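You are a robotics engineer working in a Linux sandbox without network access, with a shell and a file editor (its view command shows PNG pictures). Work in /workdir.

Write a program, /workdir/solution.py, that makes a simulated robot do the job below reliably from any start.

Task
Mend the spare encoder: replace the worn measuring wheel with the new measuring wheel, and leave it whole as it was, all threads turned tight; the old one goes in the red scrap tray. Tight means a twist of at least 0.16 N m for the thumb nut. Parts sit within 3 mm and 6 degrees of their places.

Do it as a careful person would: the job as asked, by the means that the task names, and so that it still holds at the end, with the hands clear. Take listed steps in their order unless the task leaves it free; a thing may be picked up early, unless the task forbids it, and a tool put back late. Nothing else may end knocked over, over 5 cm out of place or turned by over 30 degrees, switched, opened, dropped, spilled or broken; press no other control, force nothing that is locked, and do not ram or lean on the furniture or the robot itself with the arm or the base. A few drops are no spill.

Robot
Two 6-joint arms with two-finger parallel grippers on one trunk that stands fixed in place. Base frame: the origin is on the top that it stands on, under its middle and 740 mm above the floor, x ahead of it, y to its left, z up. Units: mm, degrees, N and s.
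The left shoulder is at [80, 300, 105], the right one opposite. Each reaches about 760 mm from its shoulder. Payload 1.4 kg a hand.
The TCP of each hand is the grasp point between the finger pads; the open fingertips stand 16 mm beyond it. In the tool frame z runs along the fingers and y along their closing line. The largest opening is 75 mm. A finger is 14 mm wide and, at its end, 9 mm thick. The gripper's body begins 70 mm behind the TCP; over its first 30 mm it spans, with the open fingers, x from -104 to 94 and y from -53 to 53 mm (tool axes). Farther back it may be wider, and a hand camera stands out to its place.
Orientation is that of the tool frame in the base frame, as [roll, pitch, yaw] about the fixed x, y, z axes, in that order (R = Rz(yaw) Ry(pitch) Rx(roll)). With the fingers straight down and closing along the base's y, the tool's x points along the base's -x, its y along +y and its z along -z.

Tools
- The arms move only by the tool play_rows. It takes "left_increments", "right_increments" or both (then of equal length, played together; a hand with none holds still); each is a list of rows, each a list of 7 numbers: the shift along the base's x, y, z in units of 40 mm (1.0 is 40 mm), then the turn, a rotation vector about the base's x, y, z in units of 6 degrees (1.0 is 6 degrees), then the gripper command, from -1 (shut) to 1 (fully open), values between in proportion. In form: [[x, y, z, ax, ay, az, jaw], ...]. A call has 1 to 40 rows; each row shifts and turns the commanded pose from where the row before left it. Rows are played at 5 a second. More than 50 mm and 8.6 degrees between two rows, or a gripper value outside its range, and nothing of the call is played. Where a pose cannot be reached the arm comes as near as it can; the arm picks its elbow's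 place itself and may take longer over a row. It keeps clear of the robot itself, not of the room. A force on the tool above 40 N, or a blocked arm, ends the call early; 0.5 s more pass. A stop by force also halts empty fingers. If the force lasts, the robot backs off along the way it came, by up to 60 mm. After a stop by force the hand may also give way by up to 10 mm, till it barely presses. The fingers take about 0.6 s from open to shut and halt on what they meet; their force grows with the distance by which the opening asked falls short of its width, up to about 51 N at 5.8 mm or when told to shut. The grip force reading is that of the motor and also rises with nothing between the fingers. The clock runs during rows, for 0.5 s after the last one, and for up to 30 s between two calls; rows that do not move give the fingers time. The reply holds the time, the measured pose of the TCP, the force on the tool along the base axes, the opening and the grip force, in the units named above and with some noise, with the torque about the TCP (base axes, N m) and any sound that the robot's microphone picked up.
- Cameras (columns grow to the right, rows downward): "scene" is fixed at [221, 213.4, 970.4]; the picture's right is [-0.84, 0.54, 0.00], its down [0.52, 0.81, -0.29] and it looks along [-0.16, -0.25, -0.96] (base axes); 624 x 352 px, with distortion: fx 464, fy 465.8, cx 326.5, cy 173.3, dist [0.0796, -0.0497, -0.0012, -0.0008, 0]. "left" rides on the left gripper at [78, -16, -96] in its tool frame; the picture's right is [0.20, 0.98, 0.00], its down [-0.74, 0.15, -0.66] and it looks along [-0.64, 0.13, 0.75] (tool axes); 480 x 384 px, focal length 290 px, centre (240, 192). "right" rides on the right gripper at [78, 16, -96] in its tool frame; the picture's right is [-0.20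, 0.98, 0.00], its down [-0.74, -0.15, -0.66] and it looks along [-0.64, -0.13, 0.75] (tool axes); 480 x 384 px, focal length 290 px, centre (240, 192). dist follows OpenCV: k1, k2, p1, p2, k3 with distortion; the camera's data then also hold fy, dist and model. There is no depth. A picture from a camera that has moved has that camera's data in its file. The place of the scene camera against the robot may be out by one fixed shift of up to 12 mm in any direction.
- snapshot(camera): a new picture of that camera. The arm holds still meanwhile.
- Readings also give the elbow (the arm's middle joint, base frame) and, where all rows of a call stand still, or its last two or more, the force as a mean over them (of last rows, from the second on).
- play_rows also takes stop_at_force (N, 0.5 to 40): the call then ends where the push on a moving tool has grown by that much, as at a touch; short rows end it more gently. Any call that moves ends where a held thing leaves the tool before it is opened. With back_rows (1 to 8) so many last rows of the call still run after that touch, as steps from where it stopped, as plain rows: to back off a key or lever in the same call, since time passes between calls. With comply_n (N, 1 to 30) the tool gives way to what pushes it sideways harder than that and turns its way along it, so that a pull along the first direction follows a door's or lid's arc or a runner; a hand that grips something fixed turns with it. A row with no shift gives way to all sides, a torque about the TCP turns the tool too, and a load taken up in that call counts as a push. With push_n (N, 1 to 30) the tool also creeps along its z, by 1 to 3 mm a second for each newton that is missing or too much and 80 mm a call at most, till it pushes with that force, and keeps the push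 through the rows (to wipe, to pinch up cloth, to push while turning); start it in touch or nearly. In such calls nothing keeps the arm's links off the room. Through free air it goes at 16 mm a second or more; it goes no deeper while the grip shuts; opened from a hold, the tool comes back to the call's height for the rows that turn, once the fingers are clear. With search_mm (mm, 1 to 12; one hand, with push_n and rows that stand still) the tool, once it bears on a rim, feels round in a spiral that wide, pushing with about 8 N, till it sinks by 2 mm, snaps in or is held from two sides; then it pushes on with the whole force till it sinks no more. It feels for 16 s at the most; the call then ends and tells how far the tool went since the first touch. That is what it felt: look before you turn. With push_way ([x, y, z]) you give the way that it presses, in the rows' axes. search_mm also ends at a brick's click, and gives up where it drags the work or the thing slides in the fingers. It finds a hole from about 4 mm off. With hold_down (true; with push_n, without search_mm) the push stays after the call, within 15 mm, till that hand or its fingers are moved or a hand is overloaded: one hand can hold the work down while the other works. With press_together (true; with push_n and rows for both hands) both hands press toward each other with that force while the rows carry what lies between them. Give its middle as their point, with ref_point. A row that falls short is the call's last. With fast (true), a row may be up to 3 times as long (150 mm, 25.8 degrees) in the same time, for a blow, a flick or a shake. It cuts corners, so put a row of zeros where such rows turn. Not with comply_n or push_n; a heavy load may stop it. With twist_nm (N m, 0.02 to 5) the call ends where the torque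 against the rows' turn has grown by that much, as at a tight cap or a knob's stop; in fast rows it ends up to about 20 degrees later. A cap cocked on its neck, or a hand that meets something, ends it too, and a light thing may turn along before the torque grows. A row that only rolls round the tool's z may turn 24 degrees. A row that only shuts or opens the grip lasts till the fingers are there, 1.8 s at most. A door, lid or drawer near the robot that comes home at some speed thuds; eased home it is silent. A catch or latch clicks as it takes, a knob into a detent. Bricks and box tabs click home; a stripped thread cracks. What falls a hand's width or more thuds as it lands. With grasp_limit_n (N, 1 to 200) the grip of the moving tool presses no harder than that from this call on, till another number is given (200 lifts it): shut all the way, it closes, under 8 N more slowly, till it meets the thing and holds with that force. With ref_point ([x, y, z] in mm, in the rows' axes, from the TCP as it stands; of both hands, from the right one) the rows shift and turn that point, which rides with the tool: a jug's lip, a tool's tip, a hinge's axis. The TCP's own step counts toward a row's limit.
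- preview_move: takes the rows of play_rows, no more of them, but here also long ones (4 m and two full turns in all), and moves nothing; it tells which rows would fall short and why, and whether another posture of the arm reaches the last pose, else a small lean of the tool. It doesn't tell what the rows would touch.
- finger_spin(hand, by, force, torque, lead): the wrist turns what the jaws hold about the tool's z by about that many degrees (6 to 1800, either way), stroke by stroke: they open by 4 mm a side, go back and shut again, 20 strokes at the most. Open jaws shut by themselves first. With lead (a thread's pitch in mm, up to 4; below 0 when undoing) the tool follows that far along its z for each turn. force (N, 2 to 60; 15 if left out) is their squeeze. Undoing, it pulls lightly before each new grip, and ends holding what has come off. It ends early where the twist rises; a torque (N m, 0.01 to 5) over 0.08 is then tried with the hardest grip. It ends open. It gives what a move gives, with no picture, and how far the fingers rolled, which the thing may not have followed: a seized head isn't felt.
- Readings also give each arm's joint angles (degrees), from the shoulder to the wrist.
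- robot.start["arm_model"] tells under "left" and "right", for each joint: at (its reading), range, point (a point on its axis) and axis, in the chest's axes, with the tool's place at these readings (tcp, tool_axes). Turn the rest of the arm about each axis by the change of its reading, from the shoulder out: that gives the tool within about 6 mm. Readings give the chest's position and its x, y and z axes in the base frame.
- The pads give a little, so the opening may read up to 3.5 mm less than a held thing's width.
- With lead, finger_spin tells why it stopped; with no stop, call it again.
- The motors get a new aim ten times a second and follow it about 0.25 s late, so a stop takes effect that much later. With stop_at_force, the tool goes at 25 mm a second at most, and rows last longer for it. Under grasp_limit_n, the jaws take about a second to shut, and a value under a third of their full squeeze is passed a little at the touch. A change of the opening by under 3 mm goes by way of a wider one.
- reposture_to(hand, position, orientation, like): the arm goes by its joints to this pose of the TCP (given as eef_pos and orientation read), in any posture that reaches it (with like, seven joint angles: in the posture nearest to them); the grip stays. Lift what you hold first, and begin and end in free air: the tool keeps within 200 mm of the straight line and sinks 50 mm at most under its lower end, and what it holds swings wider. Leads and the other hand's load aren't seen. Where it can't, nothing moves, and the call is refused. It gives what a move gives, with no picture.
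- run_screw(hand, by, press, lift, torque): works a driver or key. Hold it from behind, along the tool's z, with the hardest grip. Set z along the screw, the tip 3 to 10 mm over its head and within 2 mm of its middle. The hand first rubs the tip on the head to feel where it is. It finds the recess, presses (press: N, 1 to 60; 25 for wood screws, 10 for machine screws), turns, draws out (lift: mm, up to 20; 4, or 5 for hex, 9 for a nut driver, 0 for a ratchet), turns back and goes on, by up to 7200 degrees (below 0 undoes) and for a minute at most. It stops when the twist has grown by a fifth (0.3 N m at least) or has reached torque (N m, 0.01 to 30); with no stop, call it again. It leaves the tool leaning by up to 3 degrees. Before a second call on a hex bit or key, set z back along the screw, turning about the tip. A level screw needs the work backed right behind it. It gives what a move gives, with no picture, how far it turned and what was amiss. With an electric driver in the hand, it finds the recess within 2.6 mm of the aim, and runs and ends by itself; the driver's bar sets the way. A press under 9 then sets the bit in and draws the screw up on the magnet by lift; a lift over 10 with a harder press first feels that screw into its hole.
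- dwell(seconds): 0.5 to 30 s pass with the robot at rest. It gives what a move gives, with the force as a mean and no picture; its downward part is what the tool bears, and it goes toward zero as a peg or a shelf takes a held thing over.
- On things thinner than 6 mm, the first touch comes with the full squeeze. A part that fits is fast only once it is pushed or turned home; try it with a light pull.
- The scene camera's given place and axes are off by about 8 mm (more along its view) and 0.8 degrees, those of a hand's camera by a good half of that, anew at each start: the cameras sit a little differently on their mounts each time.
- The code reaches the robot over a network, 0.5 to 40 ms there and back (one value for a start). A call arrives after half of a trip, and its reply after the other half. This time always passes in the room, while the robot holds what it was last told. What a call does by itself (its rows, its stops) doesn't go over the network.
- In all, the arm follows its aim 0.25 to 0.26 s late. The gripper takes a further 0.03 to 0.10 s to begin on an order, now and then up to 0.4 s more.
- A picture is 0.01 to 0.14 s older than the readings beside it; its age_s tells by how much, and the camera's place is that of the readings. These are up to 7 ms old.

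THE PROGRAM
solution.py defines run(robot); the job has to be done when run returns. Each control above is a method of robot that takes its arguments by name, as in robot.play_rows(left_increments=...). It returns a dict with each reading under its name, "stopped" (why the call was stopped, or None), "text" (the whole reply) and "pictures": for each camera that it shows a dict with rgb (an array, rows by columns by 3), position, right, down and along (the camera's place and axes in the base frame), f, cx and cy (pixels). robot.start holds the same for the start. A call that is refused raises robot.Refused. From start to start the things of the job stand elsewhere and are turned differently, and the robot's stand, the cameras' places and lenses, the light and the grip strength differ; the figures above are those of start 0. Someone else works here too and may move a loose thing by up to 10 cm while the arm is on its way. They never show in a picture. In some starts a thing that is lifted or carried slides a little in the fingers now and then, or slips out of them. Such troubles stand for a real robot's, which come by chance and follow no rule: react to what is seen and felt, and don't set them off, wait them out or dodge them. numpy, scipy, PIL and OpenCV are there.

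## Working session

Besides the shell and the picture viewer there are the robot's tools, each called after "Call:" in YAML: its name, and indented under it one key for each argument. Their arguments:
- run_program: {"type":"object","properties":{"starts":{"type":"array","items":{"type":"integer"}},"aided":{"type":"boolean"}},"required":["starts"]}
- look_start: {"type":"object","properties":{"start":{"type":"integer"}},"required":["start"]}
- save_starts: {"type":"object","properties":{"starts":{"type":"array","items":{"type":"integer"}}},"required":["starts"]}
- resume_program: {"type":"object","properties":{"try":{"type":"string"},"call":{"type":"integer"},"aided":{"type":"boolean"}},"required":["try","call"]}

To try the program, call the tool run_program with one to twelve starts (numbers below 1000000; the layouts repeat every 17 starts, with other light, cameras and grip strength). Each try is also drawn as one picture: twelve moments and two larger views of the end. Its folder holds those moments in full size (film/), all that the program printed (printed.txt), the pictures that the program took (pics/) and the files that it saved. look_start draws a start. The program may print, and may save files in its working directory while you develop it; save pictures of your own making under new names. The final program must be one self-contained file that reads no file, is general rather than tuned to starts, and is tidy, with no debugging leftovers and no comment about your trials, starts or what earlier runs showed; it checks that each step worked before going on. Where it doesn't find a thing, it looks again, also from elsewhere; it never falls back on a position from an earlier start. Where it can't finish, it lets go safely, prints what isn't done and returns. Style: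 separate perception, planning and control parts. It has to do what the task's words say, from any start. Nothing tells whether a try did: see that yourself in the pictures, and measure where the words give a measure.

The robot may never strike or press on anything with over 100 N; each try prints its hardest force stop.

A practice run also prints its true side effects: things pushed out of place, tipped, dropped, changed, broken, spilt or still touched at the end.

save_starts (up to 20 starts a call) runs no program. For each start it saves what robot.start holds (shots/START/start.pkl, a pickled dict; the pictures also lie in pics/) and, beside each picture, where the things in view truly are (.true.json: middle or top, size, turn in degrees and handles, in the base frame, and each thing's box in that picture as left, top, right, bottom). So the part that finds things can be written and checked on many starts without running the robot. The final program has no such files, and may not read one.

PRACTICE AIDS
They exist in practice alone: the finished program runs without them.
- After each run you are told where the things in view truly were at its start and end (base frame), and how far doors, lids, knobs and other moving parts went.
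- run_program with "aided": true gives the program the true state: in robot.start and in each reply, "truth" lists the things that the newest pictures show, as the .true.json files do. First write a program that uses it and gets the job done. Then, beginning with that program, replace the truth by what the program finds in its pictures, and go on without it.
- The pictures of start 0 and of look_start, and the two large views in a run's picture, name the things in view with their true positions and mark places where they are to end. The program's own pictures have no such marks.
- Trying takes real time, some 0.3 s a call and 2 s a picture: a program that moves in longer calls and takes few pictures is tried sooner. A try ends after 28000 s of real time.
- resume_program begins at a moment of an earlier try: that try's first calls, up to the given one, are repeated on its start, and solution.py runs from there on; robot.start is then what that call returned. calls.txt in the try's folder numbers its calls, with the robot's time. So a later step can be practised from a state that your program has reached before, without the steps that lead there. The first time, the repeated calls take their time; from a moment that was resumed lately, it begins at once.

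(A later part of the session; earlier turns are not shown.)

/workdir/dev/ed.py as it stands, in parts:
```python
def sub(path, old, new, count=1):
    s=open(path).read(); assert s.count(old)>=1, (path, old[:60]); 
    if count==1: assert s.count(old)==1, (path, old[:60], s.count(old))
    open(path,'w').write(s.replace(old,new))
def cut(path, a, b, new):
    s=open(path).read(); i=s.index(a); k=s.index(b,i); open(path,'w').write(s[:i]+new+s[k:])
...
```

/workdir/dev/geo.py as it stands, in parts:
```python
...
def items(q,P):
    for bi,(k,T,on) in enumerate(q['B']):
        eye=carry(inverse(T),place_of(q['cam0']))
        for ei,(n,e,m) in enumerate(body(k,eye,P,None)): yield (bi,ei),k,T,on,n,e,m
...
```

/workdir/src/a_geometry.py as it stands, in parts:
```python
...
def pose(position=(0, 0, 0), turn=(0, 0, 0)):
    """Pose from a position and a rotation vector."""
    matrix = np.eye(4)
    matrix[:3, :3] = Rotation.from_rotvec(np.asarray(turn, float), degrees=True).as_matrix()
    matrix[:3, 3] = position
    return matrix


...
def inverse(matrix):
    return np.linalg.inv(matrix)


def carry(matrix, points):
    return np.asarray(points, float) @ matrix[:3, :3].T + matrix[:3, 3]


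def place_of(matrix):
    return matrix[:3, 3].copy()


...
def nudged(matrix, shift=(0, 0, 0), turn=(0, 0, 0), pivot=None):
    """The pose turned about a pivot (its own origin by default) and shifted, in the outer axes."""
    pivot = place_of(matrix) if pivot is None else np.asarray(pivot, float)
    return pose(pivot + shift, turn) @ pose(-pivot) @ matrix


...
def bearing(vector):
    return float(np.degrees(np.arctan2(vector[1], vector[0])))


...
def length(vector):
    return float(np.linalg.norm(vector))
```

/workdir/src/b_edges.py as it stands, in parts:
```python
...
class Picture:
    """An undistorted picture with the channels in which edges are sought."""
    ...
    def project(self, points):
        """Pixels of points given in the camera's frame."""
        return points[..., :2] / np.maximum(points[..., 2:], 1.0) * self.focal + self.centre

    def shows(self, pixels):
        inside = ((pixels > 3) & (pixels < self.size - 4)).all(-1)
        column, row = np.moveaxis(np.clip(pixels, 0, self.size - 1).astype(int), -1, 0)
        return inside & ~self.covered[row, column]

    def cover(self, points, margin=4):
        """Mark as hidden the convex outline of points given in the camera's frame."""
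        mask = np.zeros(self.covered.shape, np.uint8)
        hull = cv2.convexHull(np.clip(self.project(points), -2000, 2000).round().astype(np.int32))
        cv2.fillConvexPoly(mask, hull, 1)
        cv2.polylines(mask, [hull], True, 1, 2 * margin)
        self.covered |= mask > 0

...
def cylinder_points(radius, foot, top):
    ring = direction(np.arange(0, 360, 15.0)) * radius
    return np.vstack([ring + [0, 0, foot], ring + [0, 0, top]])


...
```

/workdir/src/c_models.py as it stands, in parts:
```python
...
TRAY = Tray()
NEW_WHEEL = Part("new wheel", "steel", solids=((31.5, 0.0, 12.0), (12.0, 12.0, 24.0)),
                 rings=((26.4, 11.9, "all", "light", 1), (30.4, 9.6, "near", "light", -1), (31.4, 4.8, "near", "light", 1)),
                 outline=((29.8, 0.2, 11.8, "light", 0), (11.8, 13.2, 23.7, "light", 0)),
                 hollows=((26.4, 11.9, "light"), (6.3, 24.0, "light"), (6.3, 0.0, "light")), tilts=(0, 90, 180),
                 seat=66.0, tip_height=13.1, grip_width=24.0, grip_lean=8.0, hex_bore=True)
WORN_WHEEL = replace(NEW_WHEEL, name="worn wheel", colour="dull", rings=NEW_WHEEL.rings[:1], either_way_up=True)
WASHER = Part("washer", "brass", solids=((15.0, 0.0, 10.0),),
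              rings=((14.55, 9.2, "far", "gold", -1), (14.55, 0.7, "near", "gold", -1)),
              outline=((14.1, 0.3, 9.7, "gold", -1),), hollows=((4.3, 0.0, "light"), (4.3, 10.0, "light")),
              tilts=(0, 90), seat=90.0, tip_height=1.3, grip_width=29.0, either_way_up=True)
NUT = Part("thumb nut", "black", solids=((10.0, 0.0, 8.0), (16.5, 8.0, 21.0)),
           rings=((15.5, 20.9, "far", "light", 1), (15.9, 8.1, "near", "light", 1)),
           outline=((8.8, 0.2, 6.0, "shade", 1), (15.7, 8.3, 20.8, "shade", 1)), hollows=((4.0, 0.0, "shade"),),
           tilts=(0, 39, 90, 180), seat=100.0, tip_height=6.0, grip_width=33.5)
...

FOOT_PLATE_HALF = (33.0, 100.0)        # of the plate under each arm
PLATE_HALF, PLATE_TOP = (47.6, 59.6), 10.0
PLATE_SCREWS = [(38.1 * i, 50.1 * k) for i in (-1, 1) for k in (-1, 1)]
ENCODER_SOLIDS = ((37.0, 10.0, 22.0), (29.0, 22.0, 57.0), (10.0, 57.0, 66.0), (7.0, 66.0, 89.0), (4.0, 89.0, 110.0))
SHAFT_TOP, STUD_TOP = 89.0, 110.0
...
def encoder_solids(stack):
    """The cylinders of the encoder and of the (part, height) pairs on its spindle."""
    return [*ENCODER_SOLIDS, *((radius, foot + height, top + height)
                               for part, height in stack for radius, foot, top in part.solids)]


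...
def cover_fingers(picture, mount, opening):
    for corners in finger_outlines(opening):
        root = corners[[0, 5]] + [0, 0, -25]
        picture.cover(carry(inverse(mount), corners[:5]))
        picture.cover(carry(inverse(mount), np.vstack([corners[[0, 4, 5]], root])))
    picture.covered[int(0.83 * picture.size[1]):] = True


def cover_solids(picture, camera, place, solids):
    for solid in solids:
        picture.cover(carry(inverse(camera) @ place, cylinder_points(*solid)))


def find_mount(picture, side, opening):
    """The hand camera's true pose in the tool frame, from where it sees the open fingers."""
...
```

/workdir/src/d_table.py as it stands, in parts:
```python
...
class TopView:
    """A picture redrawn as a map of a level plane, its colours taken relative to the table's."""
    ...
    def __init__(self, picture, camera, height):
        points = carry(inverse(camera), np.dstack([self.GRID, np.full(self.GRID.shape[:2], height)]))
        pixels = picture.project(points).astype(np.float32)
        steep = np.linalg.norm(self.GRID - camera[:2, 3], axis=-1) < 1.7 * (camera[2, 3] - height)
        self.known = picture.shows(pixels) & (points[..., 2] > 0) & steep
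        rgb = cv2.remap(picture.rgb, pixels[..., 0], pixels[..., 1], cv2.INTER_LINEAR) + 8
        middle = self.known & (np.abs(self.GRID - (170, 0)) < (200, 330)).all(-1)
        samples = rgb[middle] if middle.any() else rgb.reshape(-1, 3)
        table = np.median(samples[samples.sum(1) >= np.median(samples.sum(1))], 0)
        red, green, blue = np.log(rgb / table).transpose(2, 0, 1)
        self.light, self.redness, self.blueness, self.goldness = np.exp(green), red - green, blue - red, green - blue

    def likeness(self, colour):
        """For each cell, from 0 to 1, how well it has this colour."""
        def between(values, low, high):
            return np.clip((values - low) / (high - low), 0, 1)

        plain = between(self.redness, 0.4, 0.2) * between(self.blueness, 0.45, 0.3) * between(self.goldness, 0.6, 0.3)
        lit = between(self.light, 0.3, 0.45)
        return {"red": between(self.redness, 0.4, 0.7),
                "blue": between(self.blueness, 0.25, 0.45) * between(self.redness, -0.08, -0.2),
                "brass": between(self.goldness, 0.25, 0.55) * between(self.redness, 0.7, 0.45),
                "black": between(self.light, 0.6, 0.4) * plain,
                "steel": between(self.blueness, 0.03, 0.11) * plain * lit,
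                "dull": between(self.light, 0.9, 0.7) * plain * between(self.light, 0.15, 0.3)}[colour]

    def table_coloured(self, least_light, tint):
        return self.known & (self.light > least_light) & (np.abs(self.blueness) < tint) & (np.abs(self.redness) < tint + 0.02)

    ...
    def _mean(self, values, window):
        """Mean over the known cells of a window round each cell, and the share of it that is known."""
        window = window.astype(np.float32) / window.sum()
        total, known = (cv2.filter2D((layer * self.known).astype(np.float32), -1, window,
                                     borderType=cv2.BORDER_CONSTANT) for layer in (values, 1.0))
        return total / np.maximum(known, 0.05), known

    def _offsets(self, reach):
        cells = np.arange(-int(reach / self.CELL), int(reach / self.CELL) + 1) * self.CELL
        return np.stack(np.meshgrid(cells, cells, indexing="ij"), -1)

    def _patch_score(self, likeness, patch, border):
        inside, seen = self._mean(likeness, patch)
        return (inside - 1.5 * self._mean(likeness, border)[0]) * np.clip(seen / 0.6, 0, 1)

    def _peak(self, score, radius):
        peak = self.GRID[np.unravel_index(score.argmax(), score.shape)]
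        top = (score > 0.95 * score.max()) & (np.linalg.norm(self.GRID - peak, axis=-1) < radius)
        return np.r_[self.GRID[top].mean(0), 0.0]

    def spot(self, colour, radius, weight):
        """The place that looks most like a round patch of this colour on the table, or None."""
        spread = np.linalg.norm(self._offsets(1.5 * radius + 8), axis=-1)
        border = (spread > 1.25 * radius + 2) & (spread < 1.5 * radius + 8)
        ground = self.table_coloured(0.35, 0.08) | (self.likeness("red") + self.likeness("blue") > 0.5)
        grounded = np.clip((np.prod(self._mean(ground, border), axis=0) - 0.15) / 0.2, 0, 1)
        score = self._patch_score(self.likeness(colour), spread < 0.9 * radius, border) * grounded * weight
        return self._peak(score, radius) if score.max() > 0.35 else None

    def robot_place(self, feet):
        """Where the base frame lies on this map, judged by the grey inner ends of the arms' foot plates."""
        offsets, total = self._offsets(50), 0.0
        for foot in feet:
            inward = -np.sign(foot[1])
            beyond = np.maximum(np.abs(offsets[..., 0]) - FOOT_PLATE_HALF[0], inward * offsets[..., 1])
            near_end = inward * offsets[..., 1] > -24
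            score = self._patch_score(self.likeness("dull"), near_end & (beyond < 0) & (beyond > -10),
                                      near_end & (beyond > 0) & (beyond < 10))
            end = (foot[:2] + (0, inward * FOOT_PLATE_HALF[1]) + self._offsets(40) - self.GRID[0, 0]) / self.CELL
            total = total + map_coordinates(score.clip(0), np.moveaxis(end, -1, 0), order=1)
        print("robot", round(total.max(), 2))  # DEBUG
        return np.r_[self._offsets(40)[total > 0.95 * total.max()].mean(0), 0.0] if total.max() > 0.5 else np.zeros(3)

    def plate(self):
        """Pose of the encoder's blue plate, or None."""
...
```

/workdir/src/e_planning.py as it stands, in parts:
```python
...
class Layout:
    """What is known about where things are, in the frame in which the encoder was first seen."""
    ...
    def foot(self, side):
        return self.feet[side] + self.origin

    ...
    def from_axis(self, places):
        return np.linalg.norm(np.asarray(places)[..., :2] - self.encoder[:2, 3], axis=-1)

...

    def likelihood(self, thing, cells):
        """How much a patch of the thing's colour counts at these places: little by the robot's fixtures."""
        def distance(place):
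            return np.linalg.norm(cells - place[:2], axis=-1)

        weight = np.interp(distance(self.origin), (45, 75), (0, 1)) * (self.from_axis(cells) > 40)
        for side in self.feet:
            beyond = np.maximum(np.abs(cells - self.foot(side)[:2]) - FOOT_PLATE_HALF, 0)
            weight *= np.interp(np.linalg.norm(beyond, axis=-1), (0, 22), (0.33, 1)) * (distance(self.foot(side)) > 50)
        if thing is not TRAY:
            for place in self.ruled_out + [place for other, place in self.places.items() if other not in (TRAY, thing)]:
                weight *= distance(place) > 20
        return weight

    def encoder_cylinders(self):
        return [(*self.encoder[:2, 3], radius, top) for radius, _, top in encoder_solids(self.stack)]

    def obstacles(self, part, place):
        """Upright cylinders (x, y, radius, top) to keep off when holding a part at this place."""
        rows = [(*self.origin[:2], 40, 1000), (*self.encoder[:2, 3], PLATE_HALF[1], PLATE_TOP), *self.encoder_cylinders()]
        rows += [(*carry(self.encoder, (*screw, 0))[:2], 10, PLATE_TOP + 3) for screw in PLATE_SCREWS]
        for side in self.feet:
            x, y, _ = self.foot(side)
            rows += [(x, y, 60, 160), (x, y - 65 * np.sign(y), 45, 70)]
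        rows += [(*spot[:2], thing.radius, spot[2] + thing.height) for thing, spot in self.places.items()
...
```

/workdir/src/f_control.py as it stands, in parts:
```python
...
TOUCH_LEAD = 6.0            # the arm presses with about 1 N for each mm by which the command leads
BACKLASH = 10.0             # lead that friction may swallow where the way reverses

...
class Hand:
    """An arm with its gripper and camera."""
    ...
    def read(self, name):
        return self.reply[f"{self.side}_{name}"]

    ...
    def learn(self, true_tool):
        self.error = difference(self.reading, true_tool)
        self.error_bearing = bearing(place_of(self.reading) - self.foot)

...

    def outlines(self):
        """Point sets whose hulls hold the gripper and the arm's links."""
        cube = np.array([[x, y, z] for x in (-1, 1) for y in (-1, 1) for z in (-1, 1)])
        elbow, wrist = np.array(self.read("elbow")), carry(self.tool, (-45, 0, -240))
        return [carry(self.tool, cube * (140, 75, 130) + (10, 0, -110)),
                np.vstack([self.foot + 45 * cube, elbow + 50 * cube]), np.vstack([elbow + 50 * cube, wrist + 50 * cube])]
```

View /workdir/dev/v1.png

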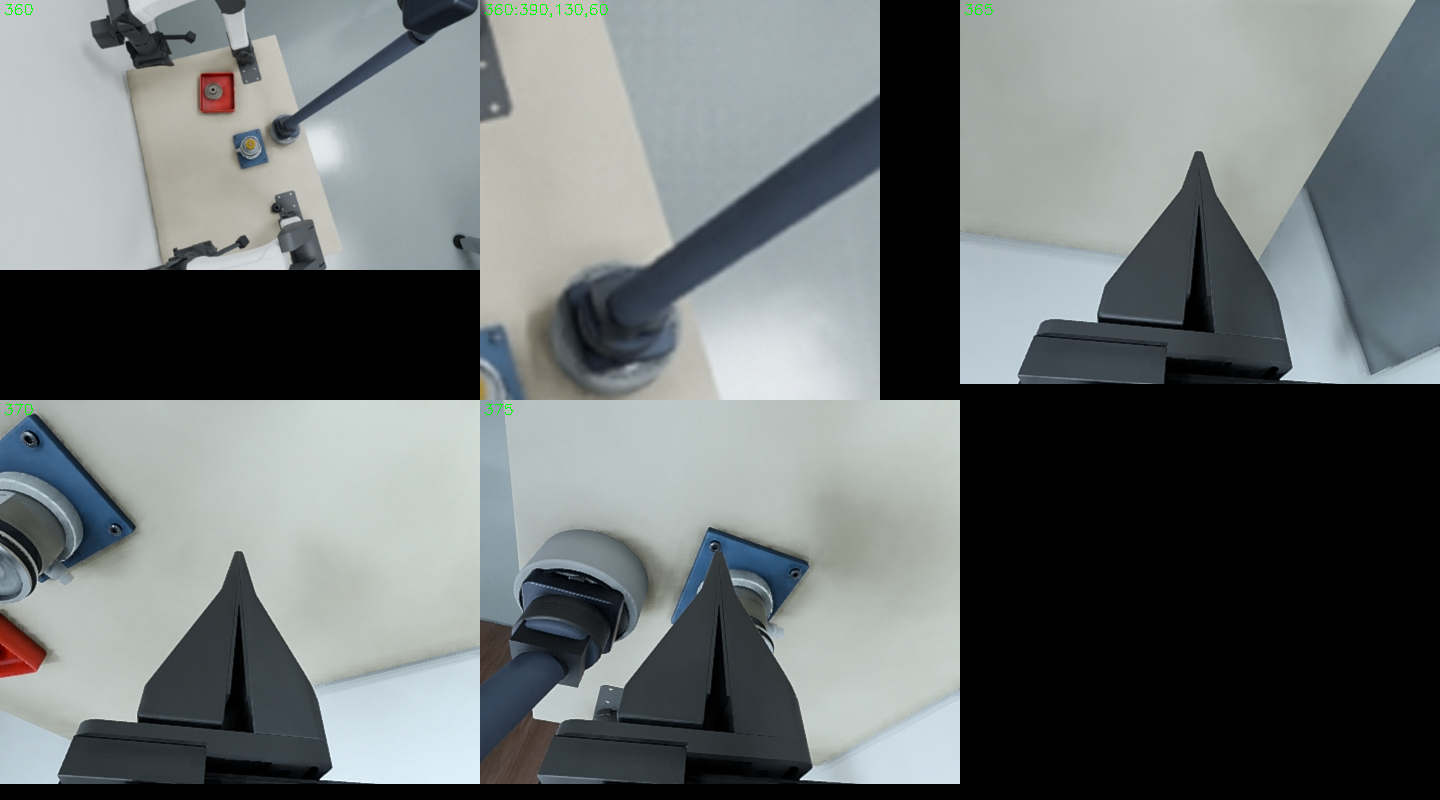

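View /workdir/dev/v.png

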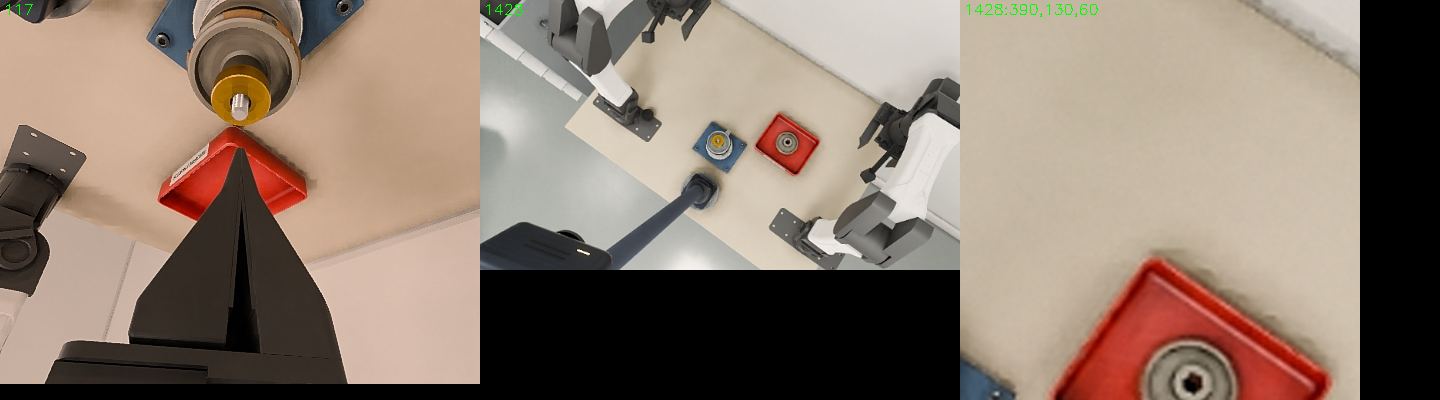

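```bash
cd /workdir && cat src/b_edges.py; cat dev/t40.py dev/load.py dev/ed.py
```

```text
# =====================================================================================
# Perception: pictures, and fitting a model's edges to them
# =====================================================================================

class Picture:
    """An undistorted picture with the channels in which edges are sought."""

    def __init__(self, data):
        self.focal = np.array([data["f"], data.get("fy", data["f"])], float)
        self.centre = np.array([data["cx"], data["cy"]], float) - 0.5
        self.stated_pose = pose_from_axes(data["position"], data["right"], data["down"], data["along"])
        rgb = np.ascontiguousarray(data["rgb"], np.uint8)
        if data.get("dist") is not None:
            lens = np.diag([*self.focal, 1.0])
            lens[:2, 2] = self.centre
            rgb = cv2.undistort(rgb, lens, np.asarray(data["dist"], float))
        self.rgb = rgb.astype(np.float32)
        self.size = np.array(rgb.shape[1::-1])
        grey = self.rgb.mean(2)
        red, green, blue = self.rgb.transpose(2, 0, 1)
        self.channels = {"light": 2.5 * grey / np.percentile(grey, 75), "shade": np.log(grey + 10),
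                         "blue": 2 * np.log((blue + 8) / (red + 8)), "gold": 2 * (green - blue) / (grey + 10)}
        self.covered = np.zeros(grey.shape, bool)
        self._slopes = {}

    def project(self, points):
        """Pixels of points given in the camera's frame."""
        return points[..., :2] / np.maximum(points[..., 2:], 1.0) * self.focal + self.centre

    def shows(self, pixels):
        inside = ((pixels > 3) & (pixels < self.size - 4)).all(-1)
        column, row = np.moveaxis(np.clip(pixels, 0, self.size - 1).astype(int), -1, 0)
        return inside & ~self.covered[row, column]

    def cover(self, points, margin=4):
        """Mark as hidden the convex outline of points given in the camera's frame."""
        mask = np.zeros(self.covered.shape, np.uint8)
        hull = cv2.convexHull(np.clip(self.project(points), -2000, 2000).round().astype(np.int32))
        cv2.fillConvexPoly(mask, hull, 1)
        cv2.polylines(mask, [hull], True, 1, 2 * margin)
        self.covered |= mask > 0

    def sample(self, channel, pixels):
        return map_coordinates(self.channels[channel], [pixels[..., 1], pixels[..., 0]], order=1, mode="nearest")

    def slopes(self, channel, blur):
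        """How a blurred channel rises to the right and downwards."""
        if (channel, blur) not in self._slopes:
            smooth = cv2.GaussianBlur(self.channels[channel], (0, 0), blur)
            self._slopes[channel, blur] = np.gradient(smooth)[::-1]
        return self._slopes[channel, blur]


@dataclass
class Edge:
    """Points on a model's edge.  The channel rises (sign 1), falls (-1) or just changes (0) outwards."""
    points: np.ndarray
    along: np.ndarray
    outward: np.ndarray
    channel: str
    sign: int

    def only(self, keep):
        return Edge(self.points[keep], self.along[keep], self.outward[keep], self.channel, self.sign)

    def in_picture(self, picture, in_camera):
        """The points' pixels and the edge's outward normals there."""
        pixels, ahead, outside = (picture.project(carry(in_camera, self.points + 0.1 * step))
                                  for step in (0, self.along, self.outward))
        normals = (ahead - pixels)[:, ::-1] * [1, -1]
        normals /= np.linalg.norm(normals, axis=1, keepdims=True) + 1e-12
        return pixels, normals * np.sign(((outside - pixels) * normals).sum(1, keepdims=True))


def line_edge(start, end, outward, count, channel, sign, trim=0.1):
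    start, end = np.asarray(start, float), np.asarray(end, float)
    points = start + np.linspace(trim, 1 - trim, count)[:, None] * (end - start)
    along = np.tile((end - start) / length(end - start), (count, 1))
    return Edge(points, along, np.tile(np.asarray(outward, float), (count, 1)), channel, sign)


def ring_edge(eye, radius, height, side, channel, sign, count=48, middle=(0, 0)):
    """A level circle: its "near" or "far" half as seen from the eye, or "all" of it."""
    angles = np.arange(count) * 360 / count
    outward = direction(angles)
    edge = Edge(outward * radius + [*middle, height], direction(angles + 90), outward, channel, sign)
    facing = outward[:, :2] @ (eye[:2] - middle) - radius
    return edge.only({"near": facing > 0, "far": facing <= 0, "all": np.ones(count, bool)}[side])


def outline_edges(eye, radius, foot, top, channel, sign):
    """The outline of an upright cylinder, wherever the eye is."""
    edges = []
    for height, facing in ((top, 1), (foot, -1)):
        side = "far" if (eye[2] - height) * facing > 0 else "near"
        edges.append(ring_edge(eye, radius, height, side, channel, sign, int(1.5 * radius) + 16))
        edges[-1].outward[:, 2] = facing
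    if length(eye[:2]) > radius:
        grazing = np.degrees(np.arccos(radius / length(eye[:2])))
        for outward in direction(bearing(eye) + np.array([-grazing, grazing])):
            ends = [radius * outward + [0, 0, height] for height in (foot, top)]
            edges.append(line_edge(*ends, outward, 3, channel, sign, 0.2))
    return edges


def behind_cylinders(points, eye, cylinders, margin=1.5):
    """Which points are hidden by upright cylinders (radius, foot, top) on the z axis, their own apart."""
    sight = eye - points
    closest = -(points[:, :2] * sight[:, :2]).sum(1) / (sight[:, :2] ** 2).sum(1)
    spread = np.linalg.norm(points[:, :2], axis=1)
    hidden = np.zeros(len(points), bool)
    for radius, foot, top in cylinders:
        enter, leave = np.sort([(level - points[:, 2]) / (sight[:, 2] + 1e-9) for level in (foot, top)], axis=0).clip(0)
        nearest = points[:, :2] + np.clip(closest, enter, leave)[:, None] * sight[:, :2]
        own = (spread < radius + margin) & (points[:, 2] > foot - 1) & (points[:, 2] < top + 1)
        hidden |= ~own & (leave * np.abs(sight[:, 2]) > 1) & (np.linalg.norm(nearest, axis=1) < radius + margin)
    return hidden


def cylinder_points(radius, foot, top):
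    ring = direction(np.arange(0, 360, 15.0)) * radius
    return np.vstack([ring + [0, 0, foot], ring + [0, 0, top]])


def strongest_steps(picture, edge, pixels, normals, reach):
    """Along each normal: the offset and the strength of the best step of the edge's kind."""
    offsets = np.arange(-reach - 1.5, reach + 1.51, 0.5)
    line = pixels[:, None] + offsets[:, None] * normals[:, None]
    sideways = (normals[:, ::-1] * [1, -1])[:, None]
    profile = np.mean([picture.sample(edge.channel, line + k * sideways) for k in (-1, 0, 1)], 0)
    slope = (profile[:, 4:] + profile[:, 3:-1] - profile[:, 1:-3] - profile[:, :-4]) / 2
    slope = slope * edge.sign if edge.sign else np.abs(slope)
    before, here, after, offsets = slope[:, :-2], slope[:, 1:-1], slope[:, 2:], offsets[3:-3]
    merit = here * (here >= before) * (here >= after) * np.exp(-0.5 * (offsets / reach) ** 2)
    best = np.arange(len(pixels)), merit.argmax(1)
    bend = np.minimum(before[best] - 2 * here[best] + after[best], -1e-6)
    return offsets[best[1]] + 0.25 * (before[best] - after[best]) / bend, np.where(merit[best] > 0, here[best], 0)


@dataclass
class Fit:
    """A fitted pose, the share of the visible model points that lie on an edge, and their number."""
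    pose: np.ndarray
    share: float
    support: float


def visible_edges(picture, model, in_camera):
    """(edge, pixels, normals) for what the picture can show of a model."""
    found = []
    for edge in model(place_of(inverse(in_camera))):
        pixels, normals = edge.in_picture(picture, in_camera)
        keep = picture.shows(pixels)
        if keep.any():
            found.append((edge.only(keep), pixels[keep], normals[keep]))
    return found


def fit_model(picture, camera, model, start, doubt, reaches=(8, 5, 3, 2, 1.5), expected=None, pivot=None):
    """Pose of a model (a function from the eye's place to edges) that lays it on the picture's edges.

    All poses share one frame.  The doubt says, for each shift and each turn about the pivot,
    how far the model may be from where it is expected.
    """
    expected = start if expected is None else expected
    pivot = place_of(expected) if pivot is None else pivot
    to_camera, stiffness = inverse(camera), 1 / np.asarray(doubt, float) ** 2
    state = difference(pose(pivot), start @ inverse(expected) @ pose(pivot))

    def placed(change):
        return nudged(expected, change[:3], change[3:], pivot)

    misses, shown = np.zeros(0), 0
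    for reach in reaches:
        matches, shown = [np.zeros((0, 7))], 0
        for edge, pixels, normals in visible_edges(picture, model, to_camera @ placed(state)):
            offsets, strengths = strongest_steps(picture, edge, pixels, normals, reach)
            matches.append(np.c_[edge.points, pixels + normals * offsets[:, None], normals][strengths > 0.08])
            shown += len(pixels)
        points, targets, normals = np.split(np.vstack(matches), [3, 5], axis=1)

        def gaps(change):
            return ((picture.project(carry(to_camera @ placed(change), points)) - targets) * normals).sum(1)

        misses = gaps(state)
        slopes = np.stack([(gaps(state + 0.01 * step) - misses) / 0.01 for step in np.eye(6)], 1)
        scale, step = reach / 4, np.zeros(6)
        for _ in range(6):
            weights = 1 / (scale ** 2 + (misses + slopes @ step) ** 2) / 2
            normal_matrix = slopes.T @ (slopes * weights[:, None]) + np.diag(stiffness)
            step = -np.linalg.solve(normal_matrix, slopes.T @ (weights * misses) + stiffness * state)
        state = state + step
        misses = gaps(state)
    support = int((np.abs(misses) < 0.7).sum())
    return Fit(placed(state), support / max(shown, 1), support)


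def agreement(picture, camera, model, place, tolerance, full_step):
    """For each visible point of a model, from 0 to 1, how clearly an edge runs there."""
    steps = [strongest_steps(picture, *seen, 2.5 * tolerance)
             for seen in visible_edges(picture, model, inverse(camera) @ place)]
    return np.concatenate([np.zeros(0)] + [np.minimum(strength / full_step, 1) * np.exp(-(offset / tolerance) ** 2)
                                           for offset, strength in steps])


def swing_onto_edges(picture, camera, model, start, span, blur=2.5):
    """The model swung about the camera, by up to span pixels, to where its edges answer best."""
    shifts = np.stack(np.meshgrid(*[np.arange(-span, span + 1, 2)] * 2), -1).reshape(-1, 1, 2)
    score = -2e-4 * (shifts[:, 0] ** 2).sum(1) / span
    seen = visible_edges(picture, model, inverse(camera) @ start)
    if not seen:
        return start
    for edge, pixels, normals in seen:
        column, row = np.moveaxis(np.clip(pixels + shifts, 0, picture.size - 1).round().astype(int), -1, 0)
        right, down = picture.slopes(edge.channel, blur)
        slope = right[row, column] * normals[:, 0] + down[row, column] * normals[:, 1]
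        slope = slope * edge.sign if edge.sign else np.abs(slope) / 2
        score = score + (np.tanh(slope / 0.08) * picture.shows(pixels + shifts)).sum(1)
    middle = np.vstack([pixels for _, pixels, _ in seen]).mean(0)
    old, new = (camera[:3, :3] @ np.r_[(pixel - picture.centre) / picture.focal, 1]
                for pixel in (middle, middle + shifts[score.argmax(), 0]))
    turn = np.degrees(np.cross(old, new) / length(old) / length(new))
    return nudged(start, turn=turn, pivot=place_of(camera))


__name__='x'; exec(open('/workdir/dev/t33.py').read())
import json,time
feet={'left':np.array([60.,300,0]),'right':np.array([60.,-300,0])}
def mk(encoder,origin):
    lay=Layout(feet,tool_pose((304,296,127),0)); lay.encoder=encoder; lay.origin=origin; return lay
def spot(lay,thing,pic,cam,taken):
    lay.ruled_out=list(taken); allowed=lay.likelihood(thing,TopView.GRID)
    v=TopView(pic,cam,thing.height/2); sc=[]
    pk=v._peak; v._peak=lambda s,r:(sc.append(s.max()),pk(s,r))[1]
    p=v.spot(thing.colour,thing.radius,allowed)
    return p,(round(float(sc[0]),2) if sc else 0)
KEY={'thumb nut':'thumb','washer':'clamp','worn wheel':'worn','new wheel':'new'}
for d in samples('scene'):
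    pic=Picture(d['data']); pic.covered=d['covered'].copy(); cam=pic.stated_pose; lay=mk(d['encoder'],d['origin']); off=place_of(d['encoder'])-[130,30,0]
    part=PARTS[d['part']]
    others=[np.array(x['centre'])+off for x in d['all'] if 'centre' in x and not x['name'].startswith(KEY[part.name]) and any(x['name'].startswith(k) for k in KEY.values())]
    n={'new wheel':3,'thumb nut':2,'washer':1,'worn wheel':0}[part.name]
    cover_solids(pic,cam,d['encoder'],encoder_solids([(p,p.seat) for p in (WORN_WHEEL,WASHER,NUT)[:n]]))
    p,s=spot(lay,part,pic,cam,others)
    px=pic.project(carry(inverse(cam),d['c']))
    print(d['run'],part.name,d['truth']['tilt'],d['c'],'vis',bool(pic.shows(px)),None if p is None else (p-d['c'])[:2],s)

for i in range(37):
    st=pickle.load(open(f'/workdir/shots/{i}/start.pkl','rb'))
    t=json.load(open(glob.glob(f'/workdir/shots/{i}/pics/*scene*.true.json')[0])); t=t['things'] if isinstance(t,dict) else t
    T={x['name'][:3]:np.array(x.get('centre',x.get('top'))) for x in t}
    pic=Picture(st['pictures']['scene']); cam=pic.stated_pose
    exec(open('/workdir/src/f_control.py').read())
    for side in ('left','right'):
        for pts in Hand(types.SimpleNamespace(start=st),side).outlines(): pic.cover(carry(inverse(cam),pts))
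    v=TopView(pic,cam,10); E=v.plate(); off=place_of(E)-[130,30,0]; lay=mk(E,np.zeros(3))
    cover_solids(pic,cam,E,encoder_solids([(p,p.seat) for p in (WORN_WHEEL,WASHER,NUT)]))
    w,ws=spot(lay,NEW_WHEEL,pic,cam,[]); r,rs=spot(lay,TRAY,pic,cam,[])
    print(i,off[:2],'wheel',T['new'][:2],None if w is None else (w-off-T['new'])[:2],ws,'tray',None if r is None else (r-off-T['scr'])[:2],rs)
import glob,sys,types,pickle
src=''.join(open(f).read() for f in sorted(glob.glob('/workdir/src/[a-y]_*.py')))
exec(compile(src,'all','exec'))
np.set_printoptions(precision=2,suppress=True,linewidth=170)
def shots(path):
    L=pickle.load(open(path,'rb')); out=[]; last=None
    for n,k,o in L:
        if 'left_eef_pos' in o: last=o
        if n=='snapshot': out.append((k['camera'],last,o['pictures'][k['camera']],o.get('truth')))
    return L[0][2],out
def reading(r,h):
    m=pose(r[h+'_eef_pos']); m[:3,:3]=Rotation.from_euler('xyz',r[h+'_orientation'],degrees=True).as_matrix(); return m
def draw(pic,cam,items,box=None,k=2.5,S=None,gamma=0.7):
    """items: [(model,pose)]"""
    im=(255*(pic.rgb/255)**gamma).astype(np.uint8)
    cx,cy,h=box or (240,192,240); S=S or int(2*h*k); k=S/(2*h); o=np.array([cx-h,cy-h])
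    im=cv2.warpAffine(im,np.array([[k,0,-o[0]*k],[0,k,-o[1]*k]]),(S,S),flags=cv2.INTER_CUBIC)
    for (m,p),col in zip(items,[(0,255,0),(255,0,255),(0,255,255)]):
        for e,px,n in visible_edges(pic,m,inverse(cam)@p):
            for q in px: cv2.circle(im,tuple(((q-o)*k*8).round().astype(int)),6,col,-1,cv2.LINE_AA,3)
    return im
def save(tiles,cols,path='/workdir/dev/v.png'):
    while len(tiles)%cols: tiles.append(tiles[0]*0)
    cv2.imwrite(path,np.vstack([np.hstack(tiles[i:i+cols]) for i in range(0,len(tiles),cols)])[:,:,::-1])
def sub(path, old, new, count=1):
    s=open(path).read(); assert s.count(old)>=1, (path, old[:60]); 
    if count==1: assert s.count(old)==1, (path, old[:60], s.count(old))
    open(path,'w').write(s.replace(old,new))
def cut(path, a, b, new):
    s=open(path).read(); i=s.index(a); k=s.index(b,i); open(path,'w').write(s[:i]+new+s[k:])
A,B,C,D,E,F,Z=['/workdir/src/'+n+'.py' for n in ('a_geometry','b_edges','c_models','d_table','e_planning','f_control','z_job')]
```

```bash
cd /workdir && rm -rf src_v4 && cp -r src src_v4 && cat > /tmp/e1.py <<'EOF'
exec(open('/workdir/dev/ed.py').read())
# pictures: backdrop, covers behind the camera
sub(B,'''        self.covered = np.zeros(grey.shape, bool)
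''','''        self.covered = np.zeros(grey.shape, bool)
        self.backdrop = None        # an earlier picture from the same place
''')
sub(B,'''        mask = np.zeros(self.covered.shape, np.uint8)
''','''        if points[:, 2].max() < 30:
            return
        mask = np.zeros(self.covered.shape, np.uint8)
''')
sub(D,'''        red, green, blue = np.log(rgb / table).transpose(2, 0, 1)
''','''        self.tints = np.log(rgb / table)
        if picture.backdrop is not None:
            self._wipe_fixtures(TopView(picture.backdrop, camera, height))
        red, green, blue = self.tints.transpose(2, 0, 1)
''')
sub(D,'''    def likeness(self, colour):''','''    def _wipe_fixtures(self, earlier):
        """Give the table's colour to all that an earlier view shows alike."""
        alike = np.abs(cv2.blur(self.tints - earlier.tints, (3, 3))).max(-1) < 0.15
        self.tints[alike & earlier.known & ~earlier.table_coloured(0.8, 0.03)] = 0

    def likeness(self, colour):''')
cut(D,'    def spot(self, colour','    def robot_place','''    def spot(self, thing, weight):
        """The place that looks most like this thing lying on the table, or None."""
        spread = np.linalg.norm(self._offsets(1.5 * thing.radius + 8), axis=-1)
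        border = (spread > 1.25 * thing.radius + 2) & (spread < 1.5 * thing.radius + 8)
        score = self._patch_score(self.likeness(thing.colour), spread < 0.9 * thing.radius, border) * weight
        if thing is not TRAY:
            ground = self.table_coloured(0.35, 0.08) | (self.likeness("red") + self.likeness("blue") > 0.5)
            score *= np.clip((np.prod(self._mean(ground, border), axis=0) - 0.15) / 0.2, 0, 1)
        self.best = float(score.max())  # DEBUG
        return self._peak(score, thing.radius) if score.max() > 0.35 else None

''')
sub(C,'''FOOT_PLATE_HALF = (33.0, 100.0)        # of the plate under each arm
''','''FOOT_PLATE_HALF = (33.0, 100.0)        # of the plate under each arm
FOOT_SOLIDS = ((42.0, 0.0, 150.0),)
TRUNK_SOLIDS = ((42.0, 0.0, 40.0), (34.0, 40.0, 100.0), (22.0, 100.0, 200.0), (22.0, 200.0, 400.0))
''')
cut(E,'    def likelihood(self','    def encoder_cylinders','''    def likelihood(self, thing, cells):
        """How much a patch of the thing's colour counts at these places: little by the robot's fixtures."""
        def distance(place):
            return np.linalg.norm(cells - place[:2], axis=-1)

        ahead = cells[..., 0] - self.origin[0]
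        weight = 1.0 * (ahead > -20) * (ahead < self.front) * (self.from_axis(cells) > 40)
        weight *= np.interp(distance(self.origin), (45, 60, 75), (0, 0.7, 1))
        for side in self.feet:
            beyond = np.maximum(np.abs(cells - self.foot(side)[:2]) - FOOT_PLATE_HALF, 0)
            weight *= np.interp(np.linalg.norm(beyond, axis=-1), (0, 22), (0.6, 1)) * (distance(self.foot(side)) > 50)
        if thing is not TRAY:
            for place in self.ruled_out:
                weight *= distance(place) > 20
            for other, place in self.places.items():
                weight *= other in (TRAY, thing) or distance(place) > max(other.radius, 20)
        return weight

    def fixtures(self):
        """(pose, solids) of what stands on the table for good."""
        return [(self.encoder, encoder_solids(self.stack)), (pose(self.origin), TRUNK_SOLIDS),
                *((pose(self.foot(side)), FOOT_SOLIDS) for side in self.feet)]

''')
EOF
python3 /tmp/e1.py && cat > dev/t44.py <<'EOF'
"""spot on every picture in the logs that a search looked at, against the truth"""
__name__='x'; exec(open('/workdir/dev/load.py').read())
import re,os
KEY={NUT:'thumb',WASHER:'clamp',WORN_WHEEL:'worn',NEW_WHEEL:'new'}
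NAME={p.name:p for p in KEY}
only=sys.argv[2] if len(sys.argv)>2 else ''
tot={}
for run in sorted(glob.glob('/workdir/runs/'+sys.argv[1])):
    if not os.path.exists(run+'/log.pkl') or not os.path.exists(run+'/trace.txt'): continue
    lines=open(run+'/trace.txt').read().split('\n'); jobs=[]; n=0; err={'left':np.zeros(6),'right':np.zeros(6)}; side='left'; mounts=[]
    for l in lines:
        if l[:1].isdigit():
            n=int(l.split()[0]); who=l.split()[1]
            if who.startswith('look<'): side=l.split()[2]
            snap=n if who.startswith(('look','scene_view')) else None
        elif l.startswith('## spot') and snap is not None:
            for nm,p in NAME.items():
                if l.startswith('## spot '+nm): jobs.append((snap,p,l))
    jobs=[j for j in jobs if j[0]>1]
    if not jobs: continue
    L=pickle.load(open(run+'/log.pkl','rb')); st=L[0][2]
    if 'truth' not in st: continue
    hands={s:Hand(types.SimpleNamespace(start=st),s) for s in ('left','right')}
    lay=Layout({s:h.foot for s,h in hands.items()},hands['left'].rest)
    back=Picture(st['pictures']['scene']); cam=back.stated_pose
    import io,contextlib
    with contextlib.redirect_stdout(io.StringIO()): lay.origin=TopView(back,cam,0).robot_place(lay.feet.values())
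    for h in hands.values():
        h.learn(nudged(h.reading,lay.origin))
        for pts in h.outlines(): back.cover(carry(inverse(cam),pts))
    lay.encoder=TopView(back,cam,10).plate(); off=place_of(lay.encoder)-[130,30,0]
    t=st['truth']; t=t['things'] if isinstance(t,dict) else t
    for x in t:
        if x['name'].startswith(('new','scr')): cover_solids(back,cam,pose(np.array(x.get('centre',x.get('top')))*[1,1,0]+off),[(45 if x['name'][0]=='n' else 80,0,25)])
    for snap,part,line in jobs[:40]:
        n,k,o=L[snap]; last=next(L[i][2] for i in range(snap,-1,-1) if 'left_eef_pos' in L[i][2])
        if only and (k['camera']=='scene')!=(only=='scene'): continue
        t=o['truth']; t=t['things'] if isinstance(t,dict) else t
        T={p:np.array(x['centre'],float) for p in KEY for x in t if x['name'].startswith(KEY[p]) and 'centre' in x}
        if part not in T: continue
        lay.places={p:c+off-[0,0,p.height/2] for p,c in T.items() if p is not part}
        pic=Picture(o['pictures'][k['camera']]); c=pic.stated_pose
        for h in hands.values(): h.reply=last; h.learn(nudged(h.reading,lay.origin))
        if k['camera']=='scene':
            pic.backdrop=back
            for h in hands.values():
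                for pts in h.outlines(): pic.cover(carry(inverse(c),pts))
            cover_solids(pic,c,*lay.fixtures()[0])
        else:
            h=hands[k['camera']]; c=h.camera; cover_fingers(pic,h.mount,h.opening)
            for f in lay.fixtures(): cover_solids(pic,c,*f)
        v=TopView(pic,c,part.height/2); p=v.spot(part,lay.likelihood(part,TopView.GRID))
        q=carry(inverse(c),T[part]+off); vis=bool(pic.shows(pic.project(q))) and q[2]>0
        res='none' if p is None else 'ok' if length((p-off-T[part])[:2])<45 else 'FALSE'
        tot[(k['camera']=='scene',vis,res)]=tot.get((k['camera']=='scene',vis,res),0)+1
        if res=='FALSE' or (vis and res=='none') or (res=='ok' and v.best<0.5): print(run[-12:],snap,k['camera'],part.name,T[part],'vis',vis,res,p,round(v.best,2))
print(sorted(tot.items()))
EOF
python3 dev/t44.py '022*' scene
```

```text
022_start224 282 scene washer [ 217. -106.   14.] vis True ok [ 219.6 -114.     0. ] 0.42
022_start230 340 scene new wheel [283. 185.  31.] vis True none None 0.23
[((True, False, 'none'), 17), ((True, np.True_, 'none'), 1), ((True, np.True_, 'ok'), 7)]
```

```bash
cd /workdir && cat > /tmp/e2.py <<'EOF'
exec(open('/workdir/dev/ed.py').read())
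cut(F,'    def outlines(self):','wrist + 50 * cube])]','''    def outlines(self):
        """Point sets whose hulls hold the gripper and the arm's links."""
        cube, ball = np.array(list(product((-1, 1), repeat=3))), cylinder_points(1, -0.7, 0.7)
        shoulder, elbow = (np.add(joint, self.error[:3]) for joint in (self.foot + [0, 0, SHOULDER_HEIGHT], self.read("elbow")))
        wrist = carry(self.tool, (-45, 0, -240))
        return [carry(self.tool, cube * (140, 75, 130) + (10, 0, -110)),
                np.vstack([shoulder + 45 * ball, elbow + 60 * ball]), np.vstack([elbow + 60 * ball, @@''')
sub(F,'@@wrist + 50 * cube])]','wrist + 60 * ball])]')
sub(F,'''BACKLASH = 10.0 ''','''SHOULDER_HEIGHT = 105.0
BACKLASH = 10.0 ''')
EOF
python3 /tmp/e2.py; cat >> dev/t44.py <<'EOF'
EOF
sed -i 's|^        res=.none. if p is None|        if len(sys.argv)>3 and snap==int(sys.argv[3]): save([np.where(pic.covered[...,None],pic.rgb*[1,.6,.6],pic.rgb).astype(np.uint8), cv2.resize((np.clip(np.exp(v.tints)*170,0,255)*v.known[...,None]).astype(np.uint8),tuple(pic.size))],1)\n&|' dev/t44.py; python3 dev/t44.py '022*' scene 360
```

```text
022_start224 282 scene washer [ 217. -106.   14.] vis True ok [ 219.6 -114.     0. ] 0.42
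022_start230 340 scene new wheel [283. 185.  31.] vis True none None 0.23
[((True, False, 'none'), 8), ((True, np.True_, 'none'), 1), ((True, np.True_, 'ok'), 16)]
```

View /workdir/dev/v.png

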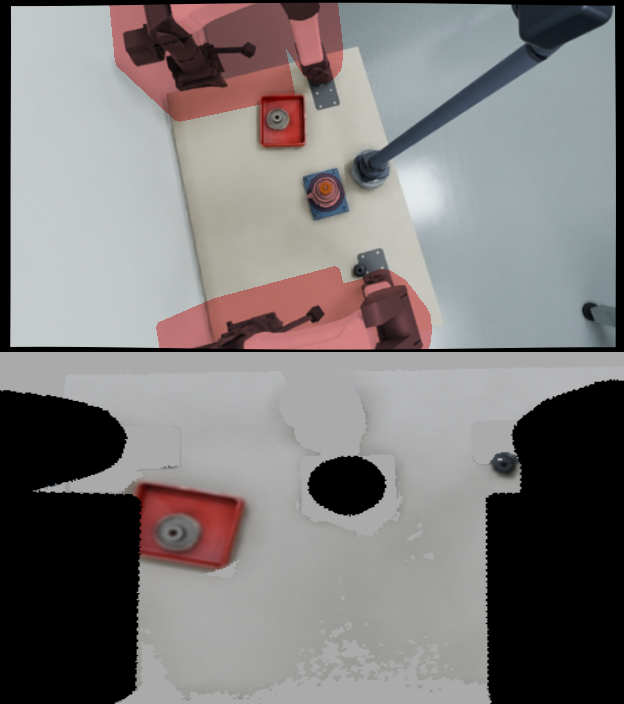

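```bash
cd /workdir && sed -i 's|^print(sorted(tot.items()))|print(sorted(tot.items())); print("absent scores",sorted(absent)[::-1][:20])|; s|^tot={}|tot={}; absent=[]|; s|^        tot\[(k|        if not vis and res!="ok": absent.append((round(v.best,2),run[-12:],snap))\n&|' dev/t44.py; python3 dev/t44.py '0[12]*' scene; python3 dev/t44.py '022*' hand
```

```text
022_start224 282 scene washer [ 217. -106.   14.] vis True ok [ 219.6 -114.     0. ] 0.42
022_start230 340 scene new wheel [283. 185.  31.] vis True none None 0.23
[((True, False, 'none'), 8), ((True, np.True_, 'none'), 1), ((True, np.True_, 'ok'), 25)]
absent scores [(0.25, '022_start229', 153), (0.24, '022_start231', 2167), (0.22, '022_start231', 1444), (0.1, '022_start231', 1439), (0.08, '022_start231', 2162), (0.08, '022_start222', 376), (0.05, '022_start222', 371), (0.05, '022_start222', 366)]
022_start221 236 left new wheel [161. 118.  17.] vis False ok [176.84 103.37   0.  ] 0.39
022_start222 225 left new wheel [193. 170.  12.] vis False FALSE [  73.93 -170.4     0.  ] 0.69
022_start222 357 left thumb nut [ 98. 240.  11.] vis False FALSE [ 231. -161.    0.] 0.45
022_start222 370 left thumb nut [ 98. 240.  11.] vis False FALSE [358.   6.   0.] 0.65
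022_start222 375 left thumb nut [ 98. 240.  11.] vis False FALSE [  89.33 -112.      0.  ] 0.67
022_start222 393 right thumb nut [ 98. 240.  11.] vis False FALSE [ 458.29 -202.29    0.  ] 0.43
022_start222 397 right thumb nut [ 98. 240.  11.] vis False FALSE [ 400.92 -207.69    0.  ] 0.45
022_start222 402 right thumb nut [ 98. 240.  11.] vis False FALSE [286.  89.   0.] 0.53
022_start222 415 left thumb nut [ 98. 240.  11.] vis False FALSE [61.71 35.71  0.  ] 0.4
022_start222 535 left thumb nut [ 98. 240.  11.] vis False FALSE [ 232.  -161.5    0. ] 0.42
022_start222 541 right thumb nut [ 98. 240.  11.] vis False FALSE [270.  27.   0.] 0.58
022_start222 545 right thumb nut [ 98. 240.  11.] vis False FALSE [377.58 -74.53   0.  ] 0.42
022_start222 545 right thumb nut [ 98. 240.  11.] vis False FALSE [377.58 -74.53   0.  ] 0.42
022_start222 550 left thumb nut [ 98. 240.  11.] vis False FALSE [62.67 34.67  0.  ] 0.42
022_start222 1232 right thumb nut [ 98. 240.  11.] vis True none None 0.19
022_start222 1232 right thumb nut [ 98. 240.  11.] vis True none None 0.19
022_start222 1238 left thumb nut [ 98. 240.  11.] vis False FALSE [ 231. -160.    0.] 0.38
022_start222 1784 right thumb nut [ 98. 240.  11.] vis True none None 0.2
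022_start222 1784 right thumb nut [ 98. 240.  11.] vis True none None 0.2
022_start226 280 left new wheel [218.  84.  12.] vis False FALSE [115.08 -40.33   0.  ] 0.51
022_start226 402 right new wheel [218.  84.  12.] vis False FALSE [  66.24 -249.52    0.  ] 0.58
022_start227 283 left new wheel [196. 115.  12.] vis True FALSE [156.44 -28.89   0.  ] 0.55
022_start228 180 left worn wheel [191.  -1.  13.] vis True FALSE [136.   -36.33   0.  ] 0.62
022_start228 190 right worn wheel [191.  -1.  13.] vis True FALSE [166. 142.   0.] 0.59
022_start229 241 left new wheel [47. 39. 12.] vis False FALSE [151.86 -20.71   0.  ] 0.37
022_start229 2304 left new wheel [47. 39. 12.] vis False FALSE [137.65 -23.57   0.  ] 0.36
022_start229 2596 left new wheel [47. 39. 12.] vis False FALSE [149.12 -20.5    0.  ] 0.4
022_start229 4204 left new wheel [47. 39. 12.] vis False FALSE [111.43 -14.     0.  ] 0.36
022_start230 223 left new wheel [195. 197.  12.] vis False FALSE [  72.35 -229.41    0.  ] 0.47
022_start230 332 left new wheel [283. 185.  31.] vis True none None 0.29
022_start231 539 left thumb nut [ 90. 245.  13.] vis False FALSE [ 118.8 -149.     0. ] 0.52
022_start231 655 left thumb nut [ 90. 245.  13.] vis False FALSE [ 378.4 -287.2    0. ] 0.46
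022_start231 785 left thumb nut [ 90. 245.  13.] vis False FALSE [ 321.82 -152.36    0.  ] 0.36
022_start231 785 left thumb nut [ 90. 245.  13.] vis False FALSE [ 321.82 -152.36    0.  ] 0.36
022_start231 788 left thumb nut [ 90. 245.  13.] vis False FALSE [ -19. -216.    0.] 0.58
022_start231 858 left thumb nut [ 90. 245.  13.] vis False FALSE [  72.89 -141.56    0.  ] 0.53
022_start231 1425 left thumb nut [ 90. 245.  13.] vis False FALSE [ 112.8 -146.2    0. ] 0.54
022_start231 1429 left thumb nut [ 90. 245.  13.] vis False FALSE [367.09 208.91   0.  ] 0.38
022_start231 1433 left thumb nut [ 90. 245.  13.] vis False FALSE [442.4  89.2   0. ] 0.54
022_start231 1438 left thumb nut [ 90. 245.  13.] vis False FALSE [ 218.5 -100.     0. ] 0.57
022_start231 1475 right thumb nut [ 90. 245.  13.] vis False FALSE [ 67.78 146.67   0.  ] 0.74
022_start231 2148 left thumb nut [ 90. 245.  13.] vis False FALSE [ -22. -207.    0.] 0.55
022_start231 2152 left thumb nut [ 90. 245.  13.] vis False FALSE [477.5 104.5   0. ] 0.4
022_start231 2156 left thumb nut [ 90. 245.  13.] vis False FALSE [434.4  90.4   0. ] 0.51
022_start231 2161 left thumb nut [ 90. 245.  13.] vis False FALSE [ 214.8 -100.4    0. ] 0.58
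[((False, False, 'FALSE'), 36), ((False, False, 'none'), 40), ((False, False, 'ok'), 1), ((False, np.True_, 'FALSE'), 3), ((False, np.True_, 'none'), 5), ((False, np.True_, 'ok'), 84)]
absent scores [(0.74, '022_start231', 1475), (0.69, '022_start222', 225), (0.67, '022_start222', 375), (0.65, '022_start222', 370), (0.58, '022_start231', 2161), (0.58, '022_start231', 788), (0.58, '022_start226', 402), (0.58, '022_start222', 541), (0.57, '022_start231', 1438), (0.55, '022_start231', 2148), (0.54, '022_start231', 1433), (0.54, '022_start231', 1425), (0.53, '022_start231', 858), (0.53, '022_start222', 402), (0.52, '022_start231', 539), (0.51, '022_start231', 2156), (0.51, '022_start226', 280), (0.47, '022_start230', 223), (0.46, '022_start231', 655), (0.45, '022_start222', 397)]
```

```bash
cd /workdir && python3 - <<'EOF'
exec(open('/workdir/dev/ed.py').read())
T='/workdir/dev/t44.py'
sub(T,"        elif l.startswith('## spot')","        elif l.startswith('## fix'): err=dict(err); err[side]=(np.array(re.findall(r'-?[\\d.]+',l.split(']')[0]),float),n)\n        elif l.startswith('## spot')")
sub(T,"err={'left':np.zeros(6),'right':np.zeros(6)}","err={}")
sub(T,"jobs.append((snap,p,l))","jobs.append((snap,p,err))")
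sub(T,"for snap,part,line in jobs","for s,h in hands.items(): h.mount=find_mount(Picture(st['pictures'][s]),s,75).pose if only!='scene' else h.mount\n    for snap,part,err in jobs")
sub(T,"        if k['camera']=='scene':\n","""        for s,(e,i) in err.items():
            r=next(L[j][2] for j in range(i,-1,-1) if 'left_eef_pos' in L[j][2]); hands[s].error=e; hands[s].error_bearing=bearing(np.array(r[s+'_eef_pos'])-hands[s].foot)
        if k['camera']=='scene':
""")
EOF
python3 dev/t44.py '022*' hand
```

```text
022_start221 236 left new wheel [161. 118.  17.] vis False ok [174.9 103.3   0. ] 0.38
022_start222 225 left new wheel [193. 170.  12.] vis False FALSE [  63.82 -197.88    0.  ] 0.58
022_start222 402 right thumb nut [ 98. 240.  11.] vis False FALSE [279.  97.   0.] 0.46
022_start222 1232 right thumb nut [ 98. 240.  11.] vis True none None 0.0
022_start222 1232 right thumb nut [ 98. 240.  11.] vis True none None 0.0
022_start222 1784 right thumb nut [ 98. 240.  11.] vis True none None 0.21
022_start222 1784 right thumb nut [ 98. 240.  11.] vis True none None 0.21
022_start226 280 left new wheel [218.  84.  12.] vis False FALSE [  58.1  -226.38    0.  ] 0.59
022_start226 402 right new wheel [218.  84.  12.] vis False FALSE [  46.   -244.64    0.  ] 0.58
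022_start228 180 left worn wheel [191.  -1.  13.] vis True FALSE [  56.9  -223.94    0.  ] 0.59
022_start228 190 right worn wheel [191.  -1.  13.] vis True FALSE [ 56.4 141.6   0. ] 0.5
022_start229 2353 left new wheel [47. 39. 12.] vis True none None 0.05
022_start230 223 left new wheel [195. 197.  12.] vis False FALSE [  68.73 -218.47    0.  ] 0.51
022_start230 332 left new wheel [283. 185.  31.] vis True FALSE [490. 309.   0.] 0.52
[((False, False, 'FALSE'), 5), ((False, False, 'none'), 70), ((False, False, 'ok'), 2), ((False, np.True_, 'FALSE'), 3), ((False, np.True_, 'none'), 5), ((False, np.True_, 'ok'), 84)]
absent scores [(0.59, '022_start226', 280), (0.58, '022_start226', 402), (0.58, '022_start222', 225), (0.51, '022_start230', 223), (0.46, '022_start222', 402), (0.31, '022_start231', 1470), (0.31, '022_start231', 117), (0.31, '022_start222', 408), (0.29, '022_start231', 539), (0.29, '022_start230', 337), (0.29, '022_start221', 576), (0.29, '022_start221', 576), (0.28, '022_start231', 2152), (0.28, '022_start231', 858), (0.27, '022_start231', 1429), (0.27, '022_start231', 852), (0.27, '022_start231', 852), (0.26, '022_start222', 375), (0.26, '022_start222', 370), (0.25, '022_start231', 1425)]
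```

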